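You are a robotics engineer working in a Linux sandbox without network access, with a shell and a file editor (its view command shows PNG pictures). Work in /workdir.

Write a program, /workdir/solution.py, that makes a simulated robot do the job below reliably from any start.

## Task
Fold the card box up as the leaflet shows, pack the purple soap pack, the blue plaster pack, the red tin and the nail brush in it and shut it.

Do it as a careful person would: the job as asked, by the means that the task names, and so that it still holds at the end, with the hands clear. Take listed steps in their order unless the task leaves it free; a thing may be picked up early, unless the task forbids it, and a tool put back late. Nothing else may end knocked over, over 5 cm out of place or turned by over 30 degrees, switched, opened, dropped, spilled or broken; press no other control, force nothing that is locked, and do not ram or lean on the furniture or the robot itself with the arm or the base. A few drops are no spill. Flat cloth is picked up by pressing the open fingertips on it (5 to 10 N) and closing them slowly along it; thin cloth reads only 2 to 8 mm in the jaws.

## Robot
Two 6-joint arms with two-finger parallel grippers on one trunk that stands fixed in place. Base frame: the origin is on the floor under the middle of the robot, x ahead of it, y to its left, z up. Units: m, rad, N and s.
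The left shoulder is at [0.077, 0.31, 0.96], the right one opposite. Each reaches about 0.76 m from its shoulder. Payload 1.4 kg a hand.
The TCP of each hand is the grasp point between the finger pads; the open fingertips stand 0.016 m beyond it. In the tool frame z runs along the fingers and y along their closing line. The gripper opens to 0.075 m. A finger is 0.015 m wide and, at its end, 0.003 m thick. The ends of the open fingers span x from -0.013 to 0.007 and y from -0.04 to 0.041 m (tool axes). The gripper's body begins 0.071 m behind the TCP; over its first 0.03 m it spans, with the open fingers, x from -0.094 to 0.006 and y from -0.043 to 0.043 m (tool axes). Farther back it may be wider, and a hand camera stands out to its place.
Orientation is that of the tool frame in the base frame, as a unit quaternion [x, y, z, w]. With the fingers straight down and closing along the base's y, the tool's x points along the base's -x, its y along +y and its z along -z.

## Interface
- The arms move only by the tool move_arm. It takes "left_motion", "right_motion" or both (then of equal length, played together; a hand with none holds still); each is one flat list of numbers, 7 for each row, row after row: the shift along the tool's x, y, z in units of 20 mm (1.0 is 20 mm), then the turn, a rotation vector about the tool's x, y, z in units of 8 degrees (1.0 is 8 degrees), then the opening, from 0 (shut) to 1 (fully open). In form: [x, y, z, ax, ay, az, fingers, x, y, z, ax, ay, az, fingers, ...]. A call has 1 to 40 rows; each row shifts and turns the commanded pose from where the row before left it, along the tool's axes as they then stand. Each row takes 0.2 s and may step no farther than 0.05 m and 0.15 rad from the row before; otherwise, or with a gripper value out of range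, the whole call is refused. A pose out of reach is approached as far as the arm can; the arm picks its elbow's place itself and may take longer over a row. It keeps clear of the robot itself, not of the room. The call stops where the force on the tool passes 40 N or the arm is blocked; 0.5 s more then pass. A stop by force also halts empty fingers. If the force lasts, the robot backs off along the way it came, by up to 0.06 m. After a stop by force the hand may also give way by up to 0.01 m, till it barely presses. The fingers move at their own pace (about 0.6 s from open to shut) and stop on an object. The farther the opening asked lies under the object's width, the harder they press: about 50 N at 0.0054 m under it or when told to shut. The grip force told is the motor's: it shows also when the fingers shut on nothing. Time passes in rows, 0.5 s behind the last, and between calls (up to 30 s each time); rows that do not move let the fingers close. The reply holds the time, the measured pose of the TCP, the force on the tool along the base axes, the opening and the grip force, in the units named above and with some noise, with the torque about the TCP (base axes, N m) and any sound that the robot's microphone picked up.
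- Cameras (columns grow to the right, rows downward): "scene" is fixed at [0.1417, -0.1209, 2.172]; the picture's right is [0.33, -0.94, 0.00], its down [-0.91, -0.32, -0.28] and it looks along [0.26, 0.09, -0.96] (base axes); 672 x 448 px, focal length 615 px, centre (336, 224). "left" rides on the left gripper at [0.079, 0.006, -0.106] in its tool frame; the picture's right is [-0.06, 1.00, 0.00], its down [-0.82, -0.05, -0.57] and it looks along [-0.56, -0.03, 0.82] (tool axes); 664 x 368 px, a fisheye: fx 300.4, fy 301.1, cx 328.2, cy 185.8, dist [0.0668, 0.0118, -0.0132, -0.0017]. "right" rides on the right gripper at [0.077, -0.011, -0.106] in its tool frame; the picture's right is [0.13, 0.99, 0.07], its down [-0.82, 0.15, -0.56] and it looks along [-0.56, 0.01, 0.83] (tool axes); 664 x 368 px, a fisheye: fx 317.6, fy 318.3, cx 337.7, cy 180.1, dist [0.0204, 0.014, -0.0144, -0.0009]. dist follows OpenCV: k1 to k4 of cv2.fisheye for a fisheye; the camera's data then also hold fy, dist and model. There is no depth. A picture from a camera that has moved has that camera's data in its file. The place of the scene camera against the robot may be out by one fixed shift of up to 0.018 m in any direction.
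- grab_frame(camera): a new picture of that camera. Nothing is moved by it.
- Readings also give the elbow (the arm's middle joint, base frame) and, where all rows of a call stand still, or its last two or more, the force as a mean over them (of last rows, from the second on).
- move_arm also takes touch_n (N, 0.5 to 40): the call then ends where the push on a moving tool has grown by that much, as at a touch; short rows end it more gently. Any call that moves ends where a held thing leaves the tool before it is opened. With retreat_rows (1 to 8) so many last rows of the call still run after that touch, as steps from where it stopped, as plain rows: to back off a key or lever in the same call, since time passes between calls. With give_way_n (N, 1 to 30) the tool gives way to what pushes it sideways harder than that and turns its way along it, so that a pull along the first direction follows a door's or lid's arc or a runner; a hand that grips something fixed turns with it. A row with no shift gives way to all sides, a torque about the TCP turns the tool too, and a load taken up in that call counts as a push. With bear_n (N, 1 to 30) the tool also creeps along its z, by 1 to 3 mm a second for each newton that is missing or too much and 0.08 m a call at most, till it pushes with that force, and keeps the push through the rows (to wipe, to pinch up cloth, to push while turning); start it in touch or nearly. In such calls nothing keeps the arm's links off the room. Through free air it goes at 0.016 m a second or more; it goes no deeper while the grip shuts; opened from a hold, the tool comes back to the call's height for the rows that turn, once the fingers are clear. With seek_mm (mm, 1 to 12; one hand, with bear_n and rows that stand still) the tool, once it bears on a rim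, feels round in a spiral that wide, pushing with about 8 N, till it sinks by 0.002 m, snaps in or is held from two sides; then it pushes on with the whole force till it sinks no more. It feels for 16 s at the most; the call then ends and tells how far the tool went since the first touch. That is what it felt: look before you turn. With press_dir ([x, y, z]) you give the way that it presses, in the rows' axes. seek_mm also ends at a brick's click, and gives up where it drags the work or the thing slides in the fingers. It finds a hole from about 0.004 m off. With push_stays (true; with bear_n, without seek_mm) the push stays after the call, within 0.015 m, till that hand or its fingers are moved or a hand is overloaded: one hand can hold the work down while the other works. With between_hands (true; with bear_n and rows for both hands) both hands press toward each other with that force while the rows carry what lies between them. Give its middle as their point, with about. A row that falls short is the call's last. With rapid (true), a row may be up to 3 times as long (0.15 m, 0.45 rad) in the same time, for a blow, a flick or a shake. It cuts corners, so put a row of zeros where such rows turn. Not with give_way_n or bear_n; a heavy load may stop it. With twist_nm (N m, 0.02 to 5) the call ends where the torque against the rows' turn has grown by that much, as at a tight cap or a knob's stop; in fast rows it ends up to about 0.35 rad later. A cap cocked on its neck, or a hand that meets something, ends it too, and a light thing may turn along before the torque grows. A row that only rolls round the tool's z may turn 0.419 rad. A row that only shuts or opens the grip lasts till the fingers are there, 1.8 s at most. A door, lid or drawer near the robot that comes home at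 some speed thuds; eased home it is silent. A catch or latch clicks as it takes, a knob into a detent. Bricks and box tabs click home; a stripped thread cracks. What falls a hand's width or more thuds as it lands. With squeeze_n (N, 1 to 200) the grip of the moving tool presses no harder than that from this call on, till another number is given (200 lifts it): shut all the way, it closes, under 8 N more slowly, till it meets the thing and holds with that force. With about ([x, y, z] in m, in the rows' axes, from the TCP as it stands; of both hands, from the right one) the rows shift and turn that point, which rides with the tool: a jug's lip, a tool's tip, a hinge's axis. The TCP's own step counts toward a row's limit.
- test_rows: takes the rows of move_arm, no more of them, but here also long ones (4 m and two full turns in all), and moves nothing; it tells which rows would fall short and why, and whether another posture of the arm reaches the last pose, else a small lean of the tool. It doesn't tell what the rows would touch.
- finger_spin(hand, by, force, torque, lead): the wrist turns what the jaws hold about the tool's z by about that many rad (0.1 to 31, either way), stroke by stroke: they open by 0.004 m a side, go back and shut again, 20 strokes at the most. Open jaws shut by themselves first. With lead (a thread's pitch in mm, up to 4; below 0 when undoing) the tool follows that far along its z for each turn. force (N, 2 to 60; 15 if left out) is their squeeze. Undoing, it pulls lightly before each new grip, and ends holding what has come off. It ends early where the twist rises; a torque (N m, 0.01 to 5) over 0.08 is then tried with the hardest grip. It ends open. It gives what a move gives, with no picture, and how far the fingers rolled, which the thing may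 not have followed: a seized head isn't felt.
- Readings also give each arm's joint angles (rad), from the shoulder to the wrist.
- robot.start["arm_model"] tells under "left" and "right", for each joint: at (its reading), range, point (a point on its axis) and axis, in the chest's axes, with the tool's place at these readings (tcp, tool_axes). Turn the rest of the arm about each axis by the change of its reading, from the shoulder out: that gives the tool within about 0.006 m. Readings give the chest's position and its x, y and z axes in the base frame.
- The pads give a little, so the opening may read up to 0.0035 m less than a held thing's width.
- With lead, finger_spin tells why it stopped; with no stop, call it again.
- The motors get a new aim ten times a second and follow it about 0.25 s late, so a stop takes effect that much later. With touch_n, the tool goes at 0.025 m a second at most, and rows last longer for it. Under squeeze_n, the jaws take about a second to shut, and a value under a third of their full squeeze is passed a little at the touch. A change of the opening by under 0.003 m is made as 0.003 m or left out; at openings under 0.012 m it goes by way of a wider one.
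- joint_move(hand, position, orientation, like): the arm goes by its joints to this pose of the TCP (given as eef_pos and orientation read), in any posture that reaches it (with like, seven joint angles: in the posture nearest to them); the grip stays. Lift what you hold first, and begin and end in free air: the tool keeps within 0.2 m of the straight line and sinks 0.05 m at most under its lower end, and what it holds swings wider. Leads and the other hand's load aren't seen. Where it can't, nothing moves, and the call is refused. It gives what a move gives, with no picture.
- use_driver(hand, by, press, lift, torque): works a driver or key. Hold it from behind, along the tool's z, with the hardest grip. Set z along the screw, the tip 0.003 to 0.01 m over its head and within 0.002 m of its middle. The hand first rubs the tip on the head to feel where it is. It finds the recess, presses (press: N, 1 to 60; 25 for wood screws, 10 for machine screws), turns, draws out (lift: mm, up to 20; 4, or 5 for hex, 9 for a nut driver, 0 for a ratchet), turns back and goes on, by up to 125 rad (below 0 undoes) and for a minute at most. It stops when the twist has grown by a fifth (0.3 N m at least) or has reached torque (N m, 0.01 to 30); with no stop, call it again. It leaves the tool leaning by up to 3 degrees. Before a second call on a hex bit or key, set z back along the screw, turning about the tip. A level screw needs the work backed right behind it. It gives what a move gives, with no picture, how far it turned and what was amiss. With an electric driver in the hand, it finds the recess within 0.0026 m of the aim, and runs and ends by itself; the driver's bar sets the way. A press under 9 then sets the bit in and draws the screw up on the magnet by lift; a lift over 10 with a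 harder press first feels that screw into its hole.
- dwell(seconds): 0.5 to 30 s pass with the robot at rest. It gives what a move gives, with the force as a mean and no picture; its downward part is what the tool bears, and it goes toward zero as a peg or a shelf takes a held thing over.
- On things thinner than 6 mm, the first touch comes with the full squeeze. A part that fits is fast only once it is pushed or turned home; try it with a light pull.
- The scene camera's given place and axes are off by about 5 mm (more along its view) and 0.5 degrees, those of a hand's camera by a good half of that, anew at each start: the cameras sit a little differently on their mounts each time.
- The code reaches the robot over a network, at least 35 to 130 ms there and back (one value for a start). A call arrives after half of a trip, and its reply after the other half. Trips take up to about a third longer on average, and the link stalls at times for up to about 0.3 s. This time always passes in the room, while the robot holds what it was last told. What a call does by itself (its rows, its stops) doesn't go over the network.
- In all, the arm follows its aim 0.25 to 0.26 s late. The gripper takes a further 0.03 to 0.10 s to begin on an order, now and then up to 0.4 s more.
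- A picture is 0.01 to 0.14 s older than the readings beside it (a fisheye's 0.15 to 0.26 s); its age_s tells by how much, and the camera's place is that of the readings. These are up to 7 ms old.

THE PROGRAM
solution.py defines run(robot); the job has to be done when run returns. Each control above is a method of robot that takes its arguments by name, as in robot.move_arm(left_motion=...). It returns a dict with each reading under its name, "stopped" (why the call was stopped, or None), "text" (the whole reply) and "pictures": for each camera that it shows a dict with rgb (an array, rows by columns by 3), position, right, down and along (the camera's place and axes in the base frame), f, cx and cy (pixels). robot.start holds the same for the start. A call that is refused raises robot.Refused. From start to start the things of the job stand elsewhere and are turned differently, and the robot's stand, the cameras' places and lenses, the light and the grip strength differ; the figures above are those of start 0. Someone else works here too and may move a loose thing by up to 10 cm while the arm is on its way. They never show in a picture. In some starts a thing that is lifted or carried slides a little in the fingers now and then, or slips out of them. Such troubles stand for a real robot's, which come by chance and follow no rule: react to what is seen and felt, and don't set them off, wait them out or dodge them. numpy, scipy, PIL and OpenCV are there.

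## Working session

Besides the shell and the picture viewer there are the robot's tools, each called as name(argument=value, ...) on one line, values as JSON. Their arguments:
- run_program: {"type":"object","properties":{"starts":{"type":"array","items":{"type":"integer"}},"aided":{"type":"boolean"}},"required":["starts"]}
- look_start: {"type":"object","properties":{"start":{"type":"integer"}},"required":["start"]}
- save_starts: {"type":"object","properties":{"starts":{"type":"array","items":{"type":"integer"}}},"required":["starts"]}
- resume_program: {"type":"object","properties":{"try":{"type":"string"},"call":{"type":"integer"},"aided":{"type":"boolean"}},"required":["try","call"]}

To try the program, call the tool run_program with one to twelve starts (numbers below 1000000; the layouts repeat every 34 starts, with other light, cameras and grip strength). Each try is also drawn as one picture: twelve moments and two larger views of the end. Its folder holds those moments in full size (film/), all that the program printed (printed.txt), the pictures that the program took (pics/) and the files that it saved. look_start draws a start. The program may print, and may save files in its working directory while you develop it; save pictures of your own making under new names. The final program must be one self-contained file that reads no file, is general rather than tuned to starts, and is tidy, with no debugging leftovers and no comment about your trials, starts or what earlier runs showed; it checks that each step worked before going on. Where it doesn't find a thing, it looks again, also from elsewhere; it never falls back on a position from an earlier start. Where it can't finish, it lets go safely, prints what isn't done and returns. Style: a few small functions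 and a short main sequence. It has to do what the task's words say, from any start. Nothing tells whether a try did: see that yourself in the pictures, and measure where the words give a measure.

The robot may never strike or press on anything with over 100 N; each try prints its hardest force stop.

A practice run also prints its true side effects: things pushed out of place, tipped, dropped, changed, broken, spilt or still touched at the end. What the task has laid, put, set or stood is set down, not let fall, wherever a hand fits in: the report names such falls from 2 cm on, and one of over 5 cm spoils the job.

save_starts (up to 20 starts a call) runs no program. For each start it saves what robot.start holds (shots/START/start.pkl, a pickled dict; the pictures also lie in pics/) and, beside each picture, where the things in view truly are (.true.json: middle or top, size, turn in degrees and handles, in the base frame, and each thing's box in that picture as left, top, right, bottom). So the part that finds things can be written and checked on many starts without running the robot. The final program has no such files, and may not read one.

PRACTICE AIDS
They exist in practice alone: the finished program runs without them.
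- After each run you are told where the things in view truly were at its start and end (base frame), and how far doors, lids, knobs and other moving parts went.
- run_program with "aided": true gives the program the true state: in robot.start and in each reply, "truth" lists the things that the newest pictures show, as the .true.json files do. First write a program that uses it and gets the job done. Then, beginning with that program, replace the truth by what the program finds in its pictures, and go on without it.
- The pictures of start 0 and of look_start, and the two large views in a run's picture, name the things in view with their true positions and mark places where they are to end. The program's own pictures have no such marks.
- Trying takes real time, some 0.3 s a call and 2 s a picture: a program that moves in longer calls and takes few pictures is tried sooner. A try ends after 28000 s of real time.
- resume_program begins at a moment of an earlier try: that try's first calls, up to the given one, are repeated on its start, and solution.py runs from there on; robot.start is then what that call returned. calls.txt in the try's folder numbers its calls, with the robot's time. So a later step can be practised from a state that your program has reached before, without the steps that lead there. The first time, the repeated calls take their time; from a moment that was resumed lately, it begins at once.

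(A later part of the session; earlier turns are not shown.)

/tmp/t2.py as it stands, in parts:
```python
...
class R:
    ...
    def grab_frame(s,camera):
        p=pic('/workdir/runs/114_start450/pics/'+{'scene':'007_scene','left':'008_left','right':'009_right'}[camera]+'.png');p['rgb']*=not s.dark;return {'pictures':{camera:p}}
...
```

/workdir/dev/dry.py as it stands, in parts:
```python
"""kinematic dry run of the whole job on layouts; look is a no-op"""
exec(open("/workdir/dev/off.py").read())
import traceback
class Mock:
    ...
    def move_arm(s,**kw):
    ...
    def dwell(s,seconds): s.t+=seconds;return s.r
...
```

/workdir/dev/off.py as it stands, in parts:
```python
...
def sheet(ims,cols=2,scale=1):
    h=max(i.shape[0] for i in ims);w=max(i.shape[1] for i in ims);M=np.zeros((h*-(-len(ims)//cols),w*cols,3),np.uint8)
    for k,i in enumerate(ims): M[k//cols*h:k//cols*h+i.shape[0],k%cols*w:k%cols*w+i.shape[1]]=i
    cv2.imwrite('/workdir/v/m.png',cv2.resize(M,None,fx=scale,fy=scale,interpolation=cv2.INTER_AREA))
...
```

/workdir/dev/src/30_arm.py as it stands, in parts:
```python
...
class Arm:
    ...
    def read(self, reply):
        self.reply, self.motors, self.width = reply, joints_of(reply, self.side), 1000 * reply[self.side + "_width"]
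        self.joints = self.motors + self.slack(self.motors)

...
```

```bash
cd /workdir; tail -50 runs/117_start463/calls.txt | cut -c1-260; ls runs/117_start463/pics | grep png | sort -n | tail -12; ls runs/117_start465/pics | grep png | sort -n | tail -12; cat dev/off.py
```

```text
809 1894.4 s move_arm
810 1894.4 s grab_frame
811 1894.5 s grab_frame
812 1894.5 s grab_frame
813 1900.4 s move_arm
814 1901.4 s dwell
815 1901.5 s grab_frame
816 1901.5 s grab_frame
817 1901.6 s grab_frame
818 1909.8 s move_arm
819 1910.9 s dwell
820 1910.9 s grab_frame
821 1911.0 s grab_frame
822 1911.0 s grab_frame
823 1916.8 s move_arm
824 1921.2 s move_arm
825 1924.2 s move_arm
826 1925.6 s move_arm
827 1926.9 s move_arm
828 1927.9 s move_arm
829 1931.9 s move_arm
830 1936.5 s move_arm
831 1937.5 s dwell
832 1937.6 s grab_frame
833 1937.6 s grab_frame
834 1937.7 s grab_frame
835 1941.2 s move_arm
836 1943.2 s move_arm
837 1944.5 s move_arm
838 1945.9 s move_arm
839 1947.0 s move_arm
840 1948.4 s move_arm
841 1949.8 s move_arm
842 1951.1 s move_arm
843 1952.1 s move_arm
844 1953.1 s move_arm
845 1954.0 s move_arm
846 1955.0 s move_arm
847 1955.9 s move_arm
848 1956.9 s move_arm
849 1957.9 s move_arm
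850 1988.4 s dwell
851 1990.6 s move_arm
852 1993.3 s move_arm
853 1998.5 s move_arm
854 2004.8 s move_arm
855 2005.8 s dwell
856 2005.9 s grab_frame
857 2005.9 s grab_frame
858 2006.0 s grab_frame
855_right.png
856_left.png
857_scene.png
860_left.png
861_right.png
862_scene.png
872_right.png
873_left.png
874_scene.png
896_right.png
897_left.png
898_scene.png
824_right.png
825_left.png
826_scene.png
829_left.png
830_right.png
831_scene.png
841_right.png
842_left.png
843_scene.png
858_right.png
859_left.png
860_scene.png
"""offline helpers: loads src + pictures"""
import glob,json,pickle,sys,time,os
for f in sorted(glob.glob('/workdir/dev/src/[1-7]*.py')): exec(compile(open(f).read().replace('        return agreement, misses','        misses.dev = dict(panel=panel, local=local, middle=middle, normal=normal, offset=offset, trust=trust, inner=inner, points=points);return agreement, misses'),f,'exec'))
np.set_printoptions(suppress=True,precision=1,linewidth=220)
def pic(f):
    d=json.load(open(f[:-4]+'.json'));d=d.get('camera',d) if isinstance(d.get('camera'),dict) else d
    d={k:np.array(v) if isinstance(v,list) else v for k,v in d.items()};d['rgb']=cv2.imread(f)[...,::-1].copy();return d
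def shot(n):
    s=pickle.load(open(f'/workdir/shots/{n}/start.pkl','rb'))
    return s,{t['name']:t for f in glob.glob(f'/workdir/shots/{n}/pics/*.true.json') for t in json.load(open(f))['things']}
def yaw(p): return atan(p[1,0],p[0,0])
def wrap(a): return (a+180)%360-180
def draw(view,pose,frames,reach=3,k=2):
    im=cv2.resize(view.lens['rgb'][...,::-1],None,fx=k,fy=k,interpolation=cv2.INTER_CUBIC);d=view.match(pose,frames,reach)[1].dev
    for m,n,o,t,i in zip(d['middle'],d['normal'],d['offset'],d['trust'],d['inner']):
        P=lambda u:tuple(int(v) for v in np.clip((u+.5)*k,-9999,9999))
        if t>0: cv2.line(im,P(m),P(m+n*o),(255,255,255),1)
        cv2.circle(im,P(m),1,((255,0,0) if i else (0,0,255)) if t>0 else ((255,255,0) if i else (0,0,0)),-1)
    return im
def sheet(ims,cols=2,scale=1):
    h=max(i.shape[0] for i in ims);w=max(i.shape[1] for i in ims);M=np.zeros((h*-(-len(ims)//cols),w*cols,3),np.uint8)
    for k,i in enumerate(ims): M[k//cols*h:k//cols*h+i.shape[0],k%cols*w:k%cols*w+i.shape[1]]=i
    cv2.imwrite('/workdir/v/m.png',cv2.resize(M,None,fx=scale,fy=scale,interpolation=cv2.INTER_AREA))
def replay(d):
    """the calls of a run, with their pictures"""
    L=pickle.load(open(d+'/log.pkl','rb'));F=sorted(glob.glob(d+'/pics/*.png'),key=lambda f:int(os.path.basename(f).split('_')[0]))
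    S=[f for f in F if '/000_' in f];F=[f for f in F if f not in S]
    for f in S*('scene' in L[0]['r']['pictures'] and 'left' in L[0]['r']['pictures']): L[0]['r']['pictures'][f[:-4].split('_')[-1]]['rgb']=cv2.imread(f)[...,::-1].copy()
    for l,f in zip([l for l in L if l['name']=='grab_frame'][::-1],F[::-1]): l['r']['pictures'][l['kw']['camera']]['rgb']=cv2.imread(f)[...,::-1].copy();l['file']=f
    return L
def bench_of(n):
    from types import SimpleNamespace as NS
    s,T=shot(n);b=Bench(NS(start=s));t=T['card box'];b.place=shift(*1000*np.array(t['centre']))@turn(Z,t['yaw'])
    b.table=Table.__new__(Table);b.table.leaflet,b.table.edge=pickle.load(open(f'/workdir/shots/{n}/table.pkl','rb'))
    for it,nm in zip(b.items,('purple soap pack','blue plaster pack','red tin','nail brush')):
        t=T.get(nm)
        if t: it.place,it.size=shift(*1000*np.array(t['centre'][:2]),1000*t['foot_top_z'][0])@turn(Z,t['yaw']),1000*np.array(t['size'][:2])
    if n==1: b.table.edge=shift(255,0,b.table.edge[2,3])@turn(Z,-9)
    b.table.ends=pickle.load(open(f'/workdir/shots/{n}/ends.pkl','rb'))
    return b
class Replay:
    class Refused(Exception): pass
    def __init__(s,L,k=0): s.L,s.k,s.start=L,k,L[k]['r']
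    def __getattr__(s,n):
        def f(**kw):
            s.k+=1;assert s.L[s.k]['name']==n,(s.k,n);return s.L[s.k]['r']
        return f
def restored(d,call,L=None):
    L=L or replay(d);SN=pickle.load(open(d+'/state.pkl','rb'))[0];S=pickle.loads(SN[call]);k=call-(min(SN) if 'RESUMED' in open(d+'/printed.txt').read(200) else 0)
    r=Replay(L,k);r.start=next(l['r'] for l in L[k::-1] if 'left_width' in l['r']);b=Bench(r);b.place,b.angles,b.scene=S['place'],S['angles'],S['scene'];b.table=Table.__new__(Table);vars(b.table).update(S['table']);vars(b).update(S['extra'])
    for o,x in zip(b.items+b.arms,S['items']+S['arms']): vars(o).update(x)
    return b,S
def looks(d):
    d=glob.glob(f'/workdir/runs/{d}*')[0] if d[0]!='/' else d;L=replay(d);out=pickle.load(open(d+'/state.pkl','rb'))[1];S=pickle.loads(next(iter(pickle.load(open(d+'/state.pkl','rb'))[0].values()))) if out else 0
    for l in out:
        l['pics']=[x['r']['pictures'][x['kw']['camera']] for x in L[l['call']-2:l['call']+1]];l['run']=d.split('/')[-1];l['z']=S['table']['edge'][2,3]+HALF
    return out
def views_of(l):
    V=[View(p) for p in l['pics']]
    for v,p in zip(V,l['poses']): v.pose=p
    return V
```

```bash
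cd /workdir; cat dev/src/30_arm.py; cat dev/b.py; ls dev
```

```text
# ---------------------------------------------------------------- moving an arm

STIFFNESS = np.radians([80, 80, 80, 10, 10, 10])  # N m a degree
FRICTION = np.array([0.2, 0.18, 0.77, 0.63, 0.63, 0.5])  # degrees that a joint trails its aim
PLAY = np.array([0.17, 0.07, 0.04, 0.04, 0.05, 0.05])  # degrees that a link trails its motor
FLEX = np.array([0.05, 0.05, 0.05, 0.37, 0.37, 0.37])  # degrees a N m
SAG = np.array([0, 1.4, 0.8, 3.7, 5.7, 0])  # degrees for each metre that a joint holds the hand out


def step(tip, jaw, force=(0, 0, 0), lever=0.0, at=None):
    """A point of a path; the force is exerted at that point, or that far from the middle along the closing line."""
    return tip, jaw, np.r_[force, np.cross(lever * tip[:3, 1] if at is None else at - tip[:3, 3], force) / 1000]


class Arm:
    """One arm. Its soft joints are aimed ahead by their friction and by the load that is wanted."""

    def __init__(self, robot, side):
        self.robot, self.side, self.other, self.adrift, self.clicks = robot, side, None, True, 0
        self.zero, self.base, self.mount = np.zeros(6), np.eye(4), np.eye(4)  # errors of the readings, the stand and the camera's place
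        self.restart(robot.start)
        self.jaw = self.width

    def correct(self, errors):
        self.zero, self.mount = errors[:6], nudge(errors[12:15], errors[15:])
        self.base = nudge(shoulder(self.side) + errors[6:9], errors[9:12]) @ shift(*-shoulder(self.side))

    def read(self, reply):
        self.reply, self.motors, self.width = reply, joints_of(reply, self.side), 1000 * reply[self.side + "_width"]
        self.joints = self.motors + self.slack(self.motors)

    def restart(self, reply):
        self.lead, self.load = np.zeros(6), np.zeros(6)
        self.read(reply)
        self.aim, self.goal = tip_of(reply, self.side), self.joints

    def tip(self, joints):
        return self.base @ link_frames(self.side, joints + self.zero)[-1]

    @property
    def pose(self):
        return self.tip(self.joints)

    @property
    def target(self):
        return self.tip(self.goal)

    @property
    def lag(self):
        return (self.pose - self.target)[:3, 3]

    def camera(self, view):
        return self.tip(view.joints) @ view.mount @ self.mount

    def solve(self, tips):
        joints = solve_joints(self.side, inverse(self.base) @ tips) - self.zero
        elbow = (joints[..., 2] + 64) / 2
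        distrust = 3 * max(abs(self.zero[3]) - 2, 0)  # an arm with large errors is stretched far only as a last resort
        elbow = np.maximum(elbow - distrust, np.minimum(elbow, 1 + elbow / 15))
        return joints, np.minimum(np.minimum(joints - LOW, HIGH - joints).min(-1), elbow)

    def balls(self, joints):
        return carry(self.base, ball_centres(self.side, joints + self.zero))

    def apart(self, joints, others, count=None):
        """The room from each of these postures to the other arm in any of those: as the arms truly stand, and as the robot reckons."""
        true = ball_gap(self.balls(joints)[..., :count, :], self.other.balls(others))
        reckoned = ball_gap(ball_centres(self.side, joints)[..., :count, :], ball_centres(self.other.side, others))
        return np.minimum(true - 14, reckoned - 7)

    def sees(self, joints, points):
        """The share of these points that the hand's camera has in sight past the fingers."""
        x, y, z = np.moveaxis(carry(inverse(self.tip(joints)), points) - LENS, -1, 0)
        return ((abs(atan(-x, z) - 26) < 17) & (atan(abs(y), np.hypot(x, z)) < 50)).mean(-1)

    def levers(self, joints, at=(0, 0, 0)):
        """The joints' torques for each unit of force and moment at this point of the hand."""
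        *frames, tip = link_frames(self.side, joints)
        axes = np.stack([frame[..., :3, :3] @ axis for frame, (_, axis) in zip(frames, LINKS)], axis=-2)
        spans = np.stack([carry(tip, at) - frame[..., :3, 3] for frame in frames], axis=-2)
        return np.concatenate([np.cross(axes, spans) / 1000, axes], axis=-1)

    def slack(self, joints):
        """How far the links stand off their motors: by their weight, by the play in the gears and by the load."""
        sag = SAG * self.levers(joints, (-44, 0, -112))[:, 2]
        return -sag - PLAY * np.clip(self.lead / FRICTION, -1, 1) - FLEX * (self.levers(joints) @ self.load)

    def drag(self, joints):
        """The shoulder's friction grows with the weight that it holds out."""
        frames = link_frames(self.side, joints)
        spans = [length((frames[k][:3, 3] - shoulder(self.side))[:2]) - 20 for k in (2, 3, 4, 6)]
        return FRICTION + np.eye(6)[1] * abs(np.dot(spans, (1.2, 0.48, 1.2, 0.34))) / 1000

    def aim_for(self, tip, load):
        joints = self.solve(tip)[0]
        drag = self.drag(joints)
        self.lead = np.clip(self.lead + 10 * (joints - self.goal), np.minimum(-drag, self.lead), np.maximum(drag, self.lead))
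        self.goal, self.load = joints, load
        aim = joints - self.slack(joints) + self.lead + self.levers(joints) @ load / STIFFNESS
        return link_frames(self.side, np.clip(aim, LOW, HIGH))[-1]

    def note(self, reply):
        self.clicks += reply.get("heard", "").count("click")
        for arm in (self, self.other):
            (arm.restart if reply["stopped"] else arm.read)(reply)
            arm.adrift |= bool(reply["stopped"])
        if reply["stopped"]:
            raise Trouble(reply["stopped"])

    def regain(self):
        """Make the commanded pose known again, after a call that was cut short."""
        tool = self.aim @ inverse(TIP)
        self.note(self.robot.joint_move(hand=self.side, position=(tool[:3, 3] / 1000).tolist(),
                                        orientation=Rotation.from_matrix(tool[:3, :3]).as_quat().tolist(),
                                        like=self.reply[self.side + "_joint angles"]))
        self.adrift = False

    def send(self, aims, **options):
        play({self: aims}, **options)

    def move(self, *path, **options):
        together({self: path}, **options)

    def grip(self, jaw, squeeze=200):
        self.send([(self.aim, jaw)] * 3, squeeze_n=squeeze)

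    def release(self, back=40, jaw=30):
        if self.load.any():
            self.send([(self.aim, max(self.jaw, self.width + 1))])
        self.move(step(self.target, max(self.jaw, self.width)), step(self.target, jaw), step(self.target @ shift(z=-back), jaw), pace=8, squeeze_n=200)

    def lift(self, height=70):
        jaw = self.jaw or 30
        self.move(step(self.pose, jaw), step(shift(z=height) @ self.pose, jaw), pace=10)

    def insist(self, direction, within=2, tries=8):
        """Push harder in this direction till the fingertips get there."""
        for _ in range(tries):
            lack = -self.lag @ direction
            if lack < within:
                return
            self.move((self.target, self.jaw, self.load + np.r_[direction * min(0.2 * lack + 0.3, 1.5), 0, 0, 0]))

    def stance(self, points, lean=0, sway=0, roll=0):
        """Fingers down at these points, leaning back toward the shoulder and sideways, and rolled."""
        x, y, z = np.moveaxis(np.asarray(points, float), -1, 0)
        bearing = atan(y - shoulder(self.side)[1], x - shoulder(self.side)[0])
        return shift(x, y, z) @ turn(Z, bearing) @ turn(-Y, lean) @ turn(X, sway) @ turn(Z, roll) @ DOWN


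def play(aims, **options):
    """Play equally long lists of (aim, jaw), one for each arm that moves, as rows."""
    rows, trail, first = {arm: [] for arm in aims}, {arm: [arm.aim] for arm in aims}, next(iter(aims))
    for point in zip(*aims.values()):
        ways = [TIP @ inverse(arm.aim) @ aim @ inverse(TIP) for arm, (aim, _) in zip(aims, point)]
        count = int(max(max(length(way[:3, 3]) / 45, length(turn_of(way)) / 8) for way in ways)) + 1
        for arm, way, (aim, jaw) in zip(aims, ways, point):
            marks = between(np.eye(4), way, count + 1)
            for part in inverse(marks[:-1]) @ marks[1:]:
                rows[arm].append([*part[:3, 3] / 20, *turn_of(part) / 8, np.clip(jaw / JAW, 0, 1)])
            trail[arm] += list(arm.aim @ inverse(TIP) @ marks[1:] @ TIP)
            arm.aim, arm.jaw = aim, jaw
    for k in range(0, len(rows[first]), 40):
        reply = first.robot.move_arm(**{arm.side + "_motion": np.ravel(rows[arm][k:k + 40]).tolist() for arm in aims}, **options)
        if "left the tool" in (reply["stopped"] or ""):  # also said when card gives way in the jaws: go on
            for arm in (first, first.other):
                arm.aim, arm.adrift = tip_of(reply, arm.side), True
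            near = np.argmin([length((aim - first.aim)[:3].ravel() * np.tile((50, 50, 50, 1), 3)) for aim, _ in aims[first]])
            if first.other not in aims and first.other.load.any():
                first.other.send([(first.other.aim_for(first.other.target, first.other.load), first.other.jaw)])
            return play({arm: rest[near:] for arm, rest in aims.items()}, **options)
        first.note(reply)
        if short := re.search(r"(\w+) hand out of reach.*?\(row (\d+).*?short by ([\d.]+) m", reply["text"]):
            return cut_short(trail, short[1], k + int(short[2]), 1000 * float(short[3]), options)


def cut_short(trail, side, row, lack, options):
    """A call ended in this row, with one hand lacking that much. If the aims are nearly reached, that will do."""
    for arm, aims in trail.items():
        stride = length((aims[row] - aims[row - 1])[:3, 3])
        arm.aim = blend(aims[row], aims[row - 1], (arm.side == side) * lack / max(stride, lack, 1))
        arm.goal, arm.adrift = arm.joints, True
    if any(length((arm.aim - aims[-1])[:3, 3]) > 40 for arm, aims in trail.items()):
        raise Trouble(f"the {side} hand fell short")
    arm.note(arm.robot.move_arm(**{arm.side + "_motion": [0] * 6 + [min(arm.jaw / JAW, 1)] for arm in trail}, **options))


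def together(paths, pace=25, **options):
    """The arms go through their steps in straight lines and in time with each other, pace mm a row."""
    fine = {arm: [(arm.target, arm.jaw, arm.load)] for arm in paths}
    for steps in zip(*paths.values()):
        count = 0
        for way, (tip, jaw, _) in zip(fine.values(), steps):
            gap = inverse(way[-1][0]) @ tip
            count = max(count, length(gap[:3, 3]) / pace, abs(jaw - way[-1][1]) / pace, length(turn_of(gap)) / min(6, pace))
        for way, (tip, jaw, load) in zip(fine.values(), steps):
            tip0, jaw0, load0 = way[-1]
            way += [(blend(tip0, tip, k), jaw0 + k * (jaw - jaw0), load0 + k * (load - load0)) for k in np.linspace(0, 1, int(count) + 2)[1:]]
    for arm, way in fine.items():
        if arm.solve(np.array([tip for tip, _, _ in way[1:]]))[1].min() < -5.5:
            raise Trouble(f"out of the {arm.side} hand's reach")
    play({arm: [(arm.aim_for(tip, load), jaw) for tip, jaw, load in way[1:] + way[-1:]] for arm, way in fine.items()}, **options)
"""build: b.py [run call] [stop=N] [stage=N] [file.py]"""
import sys,glob,pickle,base64
s=''.join(open(f).read() for f in sorted(glob.glob('/workdir/dev/src/[1-7]*.py')));A=sys.argv[1:]
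if A!=['final']:
    s+=open('/workdir/dev/aid.py').read();n=[a for a in A if a.isdigit() or '_' in a]
    if n:
        d=glob.glob(f'/workdir/runs/{n[0]}*')[0];S=pickle.load(open(d+'/state.pkl','rb'))[0]
        s+=f'RESUME=pickle.loads(base64.b64decode({base64.b64encode(S[int(n[1])])!r}))\n';print(d.split('/')[-1],n[1])
    for a in A:
        if a.startswith('stop='): s+=f'STOP={a[5:]}\n'
        if a.startswith('stage='): s+=f'RESUME["stage"]={a[6:]}\n'
        if a.endswith('.py'): s+=open('/workdir/dev/'+a).read()
compile(s,'s','exec');open('/workdir/solution.py','w').write(s)
aid.py
b.py
b.sh
c1.py
c2.py
c3.py
c4.py
c5.py
cal.py
cal0.py
cal1.py
cal16.py
cal2.py
cals.pkl
cam0.py
close.py
d.sh
dd.sh
dry.py
ds.sh
e1.py
edge.py
f1.py
f2.py
f3.py
feas.py
fin.py
fit0.py
fuzz.py
fz.sh
lay.py
lg.py
meet.py
meet2.py
meet3.py
meet4.py
mont.py
off.py
old
p.sh
py
rep.py
self2.py
self3.py
show.py
src
st.sh
study.py
sum.py
t1.py
t2.py
t3.py
t4.py
t5.py
t6.py
te.sh
tev.py
top.py
v.sh
wing.py
```

```bash
cd /workdir/dev; cat > /tmp/z.py <<'E'
exec(open('/workdir/dev/off.py').read())
ims=[]
for s,fs in (('463',['896_right','897_left']),('465',['858_right','859_left'])):
    for f in fs:
        im=cv2.imread(f'/workdir/runs/117_start{s}/pics/{f}.png');cv2.putText(im,s+f,(5,22),0,.7,(255,255,255),2);ims.append(im)
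sheet(ims,2,1.2)
E
./py /tmp/z.py; cat aid.py sum.py; ls /workdir/runs | tail -60 | tr '\n' ' '
```

```text
def _push(self):
    """The force that the fingertips exert, from how far the joints trail."""
    weight = 1 / (self.drag(self.joints) * STIFFNESS)
    torque = (solve_joints(self.side, self.aim) - self.motors - self.lead) * STIFFNESS
    return np.linalg.lstsq(self.levers(self.joints)[:, :3] * weight[:, None], torque * weight, rcond=None)[0]

Arm.push = _push

# ======== dev layer
import pickle,sys,base64,traceback,time
class Tap:
    def __init__(s,robot): s._r=robot;s.start=robot.start;s.Refused=robot.Refused;s.log=[dict(name='start',kw={},r=s._strip(robot.start))];s.truth={};s.age={};s._t(robot.start)
    def _strip(s,r): return {k:({c:{a:b for a,b in p.items() if a!='rgb'} for c,p in v.items()} if k=='pictures' else v) for k,v in r.items()}
    def _t(s,r):
        s.fresh=r.get('truth',[]);s.time=r.get('time_s') or s.__dict__.get('time',0)
        for t in s.fresh: n=t['name'].replace('card box ','');s.truth[n]=t;s.age[n]=len(s.log)
    def __getattr__(s,n):
        def f(**kw):
            r=getattr(s._r,n)(**kw);s.log.append(dict(name=n,kw=kw,r=s._strip(r)));s._t(r)
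            if n!='grab_frame':
              for l in r['text'].split('\n'):
                if l and not l.startswith(('left_','right_','chest','time_s','stops so far','left joints allow','right joints allow')): print(f'   >> #{NO()}',l[:160])
            return r
        return f
np.set_printoptions(suppress=True,precision=1,linewidth=220)
TN={'front':'front wall','rim':'wall top','inner':'inner wall','back':'back wall','lid':'lid','flap':'lid flap'}
for s,n in((1,'right'),(-1,'left')): TN.update({('side',s):n+' side',('wing',s):n+' lid wing',('ear',s,1):n+' back ear',('ear',s,-1):n+' front ear'})
IN={'soap pack':'purple soap pack','plaster pack':'blue plaster pack','tin':'red tin','nail brush':'nail brush'}
def SH(n): return n[:2] if isinstance(n,str) else n.name[:4] if isinstance(n,Item) else n[0][0]+''.join('+-'[v<0] for v in n[1:]) if isinstance(n,tuple) else str(n)
def NO(): return len(TAP.log)-1+CALL0
def I(v): return ','.join(str(int(round(x))) for x in v)
def YAW(p): return atan(p[1,0],p[0,0])
def PL(p): return f'{I(p[:2,3])}/{YAW(p):.0f}'
def true_angles(): return {k:TAP.truth[v]['now'] for k,v in TN.items() if v in TAP.truth}
def box_true():
    t=TAP.truth['card box'];now={k:v for k,v in TAP.truth.items() if TAP.age[k]>=len(TAP.log)-3}
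    P={'left side':(-96.6,0),'right side':(96.6,0),'front wall':(0,-81.6),'back wall':(0,81.6)}
    a=np.array([(0,0)]+[P[k] for k in P if k in now]);c=1000*np.array([t['centre']]+[now[k]['pivot'] for k in P if k in now]);w=np.r_[.01,np.ones(len(a)-1)][:,None]
    x=least_squares(lambda x:np.r_[(w*(carry(shift(x[0],x[1])@turn(Z,x[2]),np.c_[a,0*a[:,0]])-c)[:,:2]).ravel(),x[2]-t['yaw']],[*c[0,:2],t['yaw']]).x
    return shift(x[0],x[1],BENCH.place[2,3])@turn(Z,x[2])
LAST={};QUIET=('travel','lift','find_flat','<listcomp>');CALL0=0;OFFSET=None;SNAPS={};LOOKS=[];STAGE=1;RESUME=None;STOP=99;CHEAT=0
def state(full=False):
    if 'card box' not in TAP.truth: return f'#{NO()}'
    t=TAP.truth['card box'];now=dict(box=f"{I(1000*np.array(t['centre'][:2]))}/{t['yaw']:.0f}"+(f"t{t['tilt']}" if t['tilt'] else ''),**{SH(k):int(round(v)) for k,v in true_angles().items()})
    for k,v in IN.items():
        if v in TAP.truth and not full: t=TAP.truth[v];now[k[:4]]=f"{I(1000*np.array(t['centre']))}/{t['yaw']:.0f}"+(f"t{t['tilt']}" if t.get('tilt') else '')
    out=' '.join(f'{k}={v}' for k,v in now.items() if (v if full else LAST.get(k,0)!=v));LAST.update(now);return f'#{NO()} '+out
def WRAP(owner,name):
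    def deco(f):
        g=getattr(owner,name) if owner else globals()[name]
        def h(*a,**k): return f(g,*a,**k)
        h.__name__=name
        setattr(owner,name,h) if owner else globals().__setitem__(name,h)
    return deco
def WHO():
    f=sys._getframe(1)
    while f.f_code.co_name in ('move','h','_','together','send','play','WHO'): f=f.f_back
    return f.f_code.co_name
@WRAP(None,'play')
def _(g,p,**k):
    who=WHO()
    try: g(p,**k)
    finally:
        B=inverse(BENCH.place);st=state()
        if who not in QUIET or '=' in st:
            o=f"  {who} {st}"
            for a in p:
                T=B@a.pose;o+=f" |{a.side[0]} {I(T[:3,3])} e{I((T-B@a.target)[:3,3])} F{I(B[:3,:3]@a.push())} w{a.width:.1f}"
            print(o)
@WRAP(Bench,'choose')
def _(g,b,*a,**k):
    t=time.time();r=g(b,*a,**k);print(' chose',WHO(),r.arm.side[0],*map(SH,r.option),f'sc{r.score:.0f}','' if r.pin is None else 'pin '+I(r.pin[:3,3]),f'{time.time()-t:.0f}s');return r
@WRAP(None,'slide')
def _(g,b,p): print(' SLIDE',PL(b.place),'>',PL(p));g(b,p)
@WRAP(None,'set_aside')
def _(g,b,it,p): print(' ASIDE',SH(it),PL(it.place));g(b,it,p)
@WRAP(Bench,'look')
def _(g,b,arm,*ch):
    global OFFSET
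    p0,a0=b.place,dict(b.angles);t=time.process_time();g(b,arm,*ch);T=true_angles();o='';tp=None
    if 'card box' in TAP.truth:
        if OFFSET is None: OFFSET=b.place@inverse(box_true())
        tp=OFFSET@box_true();d=inverse(tp)@b.place;T['tilt']=TAP.truth['card box']['tilt'];tilt=T.pop('tilt')
        bad=[f'{SH(k)}={b.angles[k]:.0f}({v:.0f})' for k,v in T.items() if abs(b.angles[k]-v)>4.5]+['TILT']*((tilt>8)!=b.angles['tilt'])
        o=('BAD ' if length(d[:2,3])>8+.9*tilt or any(abs(b.angles[k]-v)>(18 if k in('rim','inner') else 12) for k,v in T.items()) else '')+f'err {I(d[:2,3])}/{YAW(d):.1f} '+' '.join(bad)
    print(f' look {state()} moved {PL(inverse(p0)@b.place)} z{b.place[2,3]:.1f}',*(f'{SH(k)}~{b.angles[k]:.0f}' for k in ch if b.angles[k]),o,f'{time.process_time()-t:.0f}s')
    LOOKS.append(dict(call=len(TAP.log)-1,no=NO(),poses=[v.pose for v in b.views],p0=p0,a0=a0,changed=ch,p1=b.place,a1=dict(b.angles),T=T|{'tilt':tilt} if tp is not None else T,tp=tp))
    if CHEAT: b.angles|={k:v for k,v in T.items() if abs(b.angles[k]-v)>8}
def snapshot(b):
    return dict(stage=STAGE,call=NO(),offset=OFFSET,place=b.place,angles=dict(b.angles),scene=b.scene,table=dict(vars(b.table)),truth=dict(TAP.truth),
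        extra={k:v for k,v in vars(b).items() if k not in ('robot','arms','place','angles','scene','table','items','views')},
        items=[{k:v for k,v in vars(i).items() if k!='test'} for i in b.items],arms=[{k:v for k,v in vars(a).items() if k not in('robot','other','reply')} for a in b.arms])
@WRAP(None,'survey')
def _(g,b):
    global BENCH,CALL0,OFFSET;BENCH=b
    if not RESUME: g(b);print('SURVEY',state(),PL(b.place),'edge',PL(b.table.edge),'leaflet',PL(b.table.leaflet));return
    S=RESUME;CALL0,OFFSET=S['call'],S['offset'];b.place,b.angles,b.scene=S['place'],S['angles'],S['scene'];b.table=Table.__new__(Table);vars(b.table).update(S['table']);vars(b).update(S['extra'])
    TAP.truth=S['truth']|TAP.truth;TAP.age=dict.fromkeys(S['truth'],-99)|TAP.age
    for o,d in zip(b.items+b.arms,S['items']+S['arms']): vars(o).update(d)
    for a in b.arms: a.read(TAP.start)
    v=View(TAP.grab_frame(camera='scene')['pictures']['scene'])
    if length((v.pose-b.scene)[:3,3])>45:
        F=stacked(b.place,b.angles);x=adjust([v],lambda x:([v.pose@nudge(x[:3],x[3:])],F),np.repeat((20.,2),3),(30,16,8,4,2))[0];b.scene=v.pose@nudge(x[:3],x[3:])
    print('RESUMED',state(True),agreement([b.snap(None)],b.place,b.angles))
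class Done(BaseException): pass
@WRAP(None,'until')
def _(g,b,done,task,stroke,*args):
    global STAGE;STAGE+=1
    if RESUME and STAGE<RESUME['stage']: return
    def d():
        r=done()
        if not r:
            SNAPS[NO()]=pickle.dumps(snapshot(b));print(f'STAGE {STAGE}',stroke.__name__,*map(SH,args),f't{TAP.time:.0f}',state(True))
            if STAGE>STOP: raise Done
        return r
    g(b,d,task,stroke,*args)
_run=run
def run(robot):
    global TAP
    TAP=Tap(robot)
    try: _run(TAP)
    except Done: pass
    except Exception: print('CRASH',[(f.name,f.lineno) for f in traceback.extract_tb(sys.exc_info()[2]) if f.name not in 'h_'][-5:],repr(sys.exc_info()[1])[:200])
    finally:
        print(f'END t{TAP.time:.0f}',state(True))
        pickle.dump(TAP.log,open('log.pkl','wb'));pickle.dump((SNAPS,LOOKS),open('state.pkl','wb'));print(' '*3000)
@WRAP(None,'trimmed')
def _(g,v,p,a):
    r=g(v,p,a)
    if r is not p: print(' TRIM',I((inverse(p)@r)[:3,3]))
    return r
"""short summary of the runs with this prefix"""
import sys,glob,re,os
R=sorted(glob.glob('/workdir/runs/*'));P=sys.argv[1] if len(sys.argv)>1 else os.path.basename(R[-1])[:3]
for d in glob.glob(f'/workdir/runs/{P}*'):
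    print('==',os.path.basename(d));o='';seen=set();last=None;bad=None;prev=None
    for l in open(d+'/printed.txt'):
        l=' '.join(l.split()) if l[:1]!=' ' else ' '+' '.join(l.split());w=l.split()
        if l.startswith('STAGE'):
            no=next(x for x in w if x[0]=='#');v=next((x for x in w[4:] if x.startswith(w[3]+'=')),'')
            o+=f' {w[1]}{no}' if w[1]!=last else f' AGAIN({w[2]} {v}){no}';last=w[1]
        elif 'SLIDE' in l: o+='s'
        elif 'ASIDE' in l: o+='a'
        elif 'TRIM' in l: o+='T('+w[1]+')'
        elif 'BAD' in l:
            k=tuple(re.findall(r'(\S+)=\S+\(',l[l.index('BAD'):]))
            if k!=bad: o+=f' [{w[1]} {l[l.index("BAD")+8:][:60]}]'
            bad=k
        elif '>>' in l:
            if 'left the tool' not in l and 'click' not in l: o+=' <'+re.sub(r'out of reach, approached as far as the arm can|the arm |; the commanded.*| and [\d.]+ rad','',l[4:])[:90]+'>'
        elif re.match('END|CRASH',l): o+='\n'+l[:330]
        elif re.match('[a-zT]',l):
            if l!=prev: o+=' !'+l.split(': ',1)[-1][:60]+'!'
            prev=l
    print(o)
104_start244 104_start245 105_start246 105_start247 105_start249 105_start250 105_start251 105_start253 106_start251 107_start408 107_start418 107_start421 107_start422 107_start425 107_start427 108_start408 109_start408 110_start428 110_start429 110_start431 110_start432 110_start433 110_start442 111_start434 111_start437 111_start438 111_start439 111_start476 111_start501 112_start434 113_start440 113_start441 113_start443 113_start444 113_start445 113_start446 114_start447 114_start448 114_start449 114_start450 114_start451 114_start452 115_start453 115_start454 115_start455 115_start456 115_start457 115_start484 116_start458 116_start459 116_start460 116_start461 116_start462 116_start518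 117_start463 117_start464 117_start465 117_start466 117_start467 117_start468 
```

View /workdir/v/m.png

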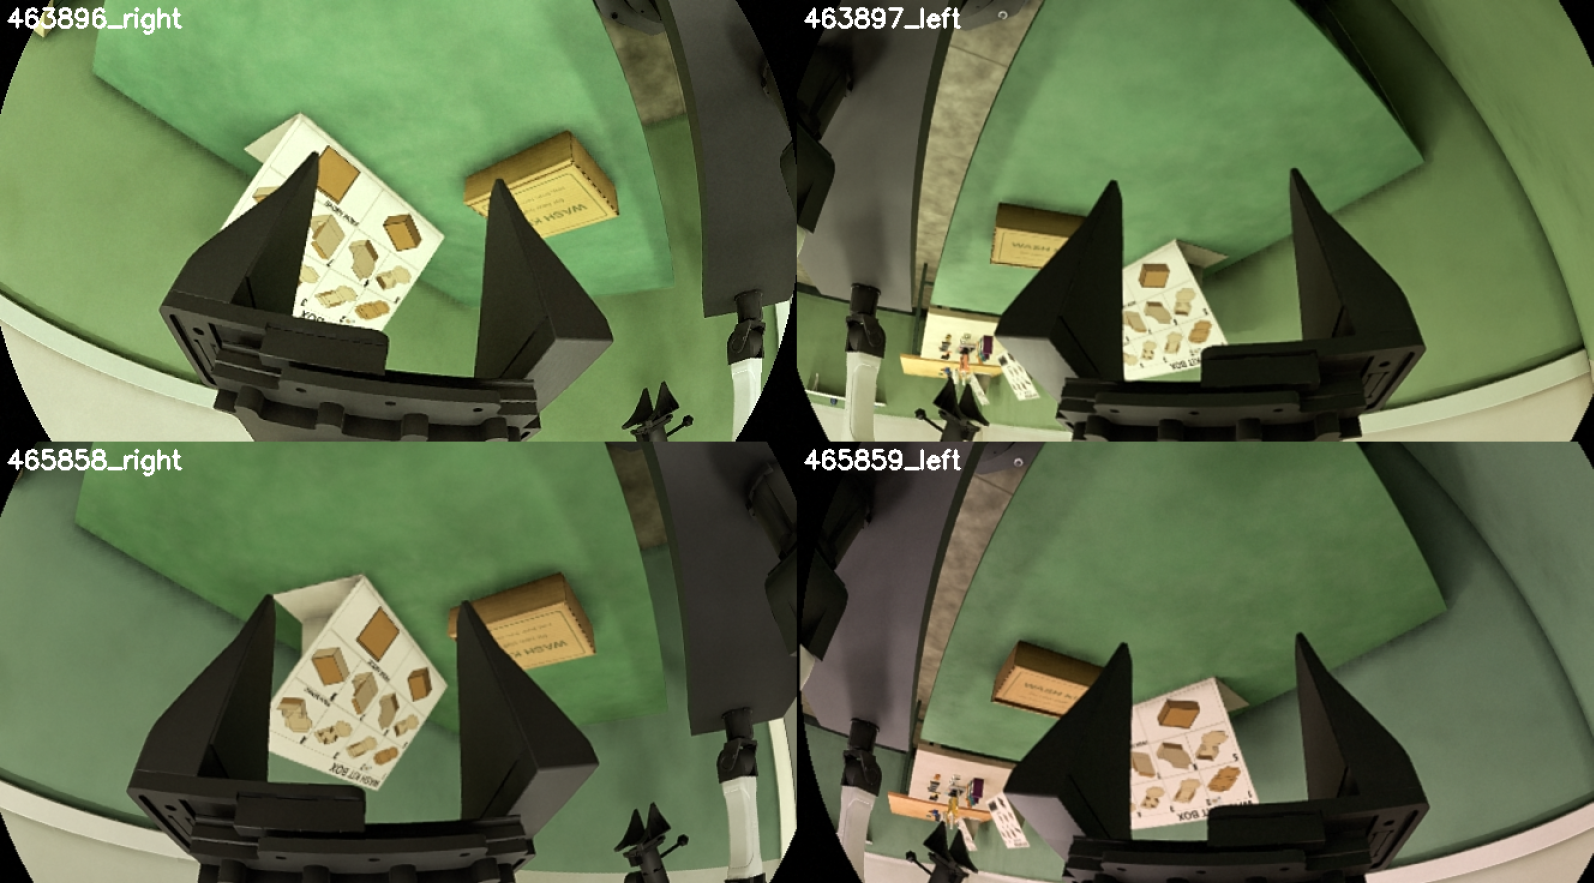

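```bash
cd /workdir; cp solution.py dev/old/final13.py; md5sum solution.py
cat > solution.py <<'E'
def show(robot, tag):
    seen = {}
    for camera in ("scene", "left", "right"):
        for t in robot.grab_frame(camera=camera).get("truth", []):
            seen[t["name"].replace("card box ", "")] = t
    print(tag, {k: (t.get("now"), round(1000 * t["centre"][2])) for k, t in seen.items() if "centre" in t and any(w in k for w in ("lid", "back wall", "card box", "top"))})


def run(robot):
    print({k: v for k, v in robot.start.items() if "force" in k or "eef" in k})
    show(robot, "pressed")
    robot.dwell(seconds=30)
    show(robot, "after 30 s")
    back = [0, 0, -0.4, 0, 0, 0, 0.98] * 8
    robot.move_arm(right_motion=back)
    robot.move_arm(left_motion=back)
    show(robot, "let go")
    for _ in range(4):
        robot.dwell(seconds=30)
    show(robot, "2 min later")
E
```

```text
46b3a07d56fcffd718d21510b37ba218  solution.py
```

resume_program(try="117_start463", call=849, aided=true)

```text
start 463: the program ran to its end; ended at 2116 s after 19 calls; force stops 0; side effects: none; picture: runs/118_start463/film.png
truly, at the start (base frame, m): card box middle [0.384, -0.207, 0.738], turned 26.0 degrees; purple soap pack middle [0.503, -0.506, 0.748], turned -80.0 degrees; card box inside top [0.383, -0.206, 0.74], turned 26.0 degrees; blue plaster pack middle [0.403, 0.216, 0.747], turned 63.0 degrees; red tin middle [0.334, -0.467, 0.747], turned 102.0 degrees; nail brush middle [0.603, 0.111, 0.749], turned -116.0 degrees; card box left side middle [0.273, -0.26, 0.738], turned to 0.0 degrees (shut 90.0, open 0.0); card box left front ear middle [0.32, -0.357, 0.738], turned to -0.0 degrees (shut 90.0, open 0.0); card box left back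 ear middle [0.228, -0.163, 0.738], turned to 0.0 degrees (shut 90.0, open 0.0); card box front wall middle [0.43, -0.304, 0.738], turned to -0.0 degrees (shut 90.0, open 0.0); card box back wall middle [0.337, -0.11, 0.738], turned to -0.0 degrees (shut 90.0, open 0.0); card box wall top middle [0.442, -0.33, 0.738], turned to -0.0 degrees (shut 90.0, open 0.0); card box inner wall middle [0.455, -0.356, 0.738], turned to -0.0 degrees (shut 90.0, open 0.0); card box left lid wing middle [0.191, -0.064, 0.738], turned to 0.0 degrees (shut 90.0, open 0.0); card box right side middle [0.494, -0.155, 0.738], turned to 0.0 degrees (shut 90.0, open 0.0); card box lid middle [0.294, -0.018, 0.738], turned to -0.0 degrees (shut 90.0, open 0.0)
truly, at the end (base frame, m): card box inside top [0.404, -0.091, 0.74], turned 8.0 degrees; card box lid middle [0.403, -0.086, 0.789], turned to 92.7 degrees (shut 90.0, open 0.0); card box wall top middle [0.416, -0.17, 0.79], turned to 81.9 degrees (shut 90.0, open 0.0); card box back wall middle [0.392, -0.011, 0.764], turned to 87.6 degrees (shut 90.0, open 0.0); card box lid flap middle [0.415, -0.162, 0.767], turned to 87.0 degrees (shut 90.0, open 0.0); card box inner wall middle [0.415, -0.167, 0.765], turned to 97.2 degrees (shut 90.0, open 0.0); card box front wall middle [0.416, -0.174, 0.764], turned to 89.5 degrees (shut 90.0, open 0.0); card box left back ear middle [0.326, -0.025, 0.763], turned to 89.5 degrees (shut 90.0, open 0.0); card box left lid wing middle [0.317, -0.102, 0.77], turned to 103.3 degrees (shut 90.0, open 0.0); card box right side middle [0.5, -0.079, 0.764], turned to 89.3 degrees (shut 90.0, open 0.0); card box left side middle [0.309, -0.107, 0.764], turned to 91.0 degrees (shut 90.0, open 0.0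); leaflet middle [0.752, -0.221, 0.869], turned -96.0 degrees
truly, parts that move: card box left side turns from 90 (shut) to 0 (open) degrees: 0 at the start, 0 to 147.3 on the way, 91 at the end; card box left front ear turns from 90 (shut) to 0 (open) degrees: -0 at the start, -30.4 to 141.3 on the way, 89.6 at the end; card box left back ear turns from 90 (shut) to 0 (open) degrees: 0 at the start, -30.3 to 153 on the way, 89.5 at the end; card box front wall turns from 90 (shut) to 0 (open) degrees: -0 at the start, -0 to 90 on the way, 89.5 at the end; card box back wall turns from 90 (shut) to 0 (open) degrees: -0 at the start, -1.7 to 90.6 on the way, 87.6 at the end; card box wall top turns from 90 (shut) to 0 (open) degrees: -0 at the start, -0 to 99.8 on the way, 81.9 at the end; card box inner wall turns from 90 (shut) to 0 (open) degrees: -0 at the start, -0 to 109.7 on the way, 97.2 at the end; card box left lid wing turns from 90 (shut) to 0 (open) degrees: 0 at the start, 0 to 172 on the way, 103.3 at the end
{'left_eef_pos': [0.3922, -0.0251, 0.8093], 'left_wrist_force': [-1.3, 1.2, 1.1], 'left_grasp_force': 0.0, 'right_eef_pos': [0.4125, -0.1244, 0.8153], 'right_wrist_force': [0.5, 0.7, 6.0], 'right_grasp_force': 0.0}
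pressed {'card box': (None, 738), 'lid': (91.1, 791), 'back wall': (87.5, 764), 'wall top': (81.9, 790), 'lid flap': (88.4, 772), 'left lid wing': (104.0, 772)}
after 30 s {'card box': (None, 738), 'lid': (92.7, 789), 'back wall': (87.6, 764), 'wall top': (81.9, 790), 'lid flap': (87.0, 767), 'left lid wing': (103.4, 770)}
let go {'card box': (None, 738), 'lid': (92.7, 789), 'wall top': (81.9, 790), 'back wall': (87.6, 764), 'lid flap': (87.0, 767), 'left lid wing': (103.3, 770)}
2 min later {'lid': (92.7, 789), 'wall top': (81.9, 790), 'back wall': (87.6, 764), 'lid flap': (87.0, 767), 'left lid wing': (103.3, 770)}
```

```bash
cd /workdir; cp dev/old/final13.py solution.py; md5sum solution.py
```

```text
46b3a07d56fcffd718d21510b37ba218  solution.py
```

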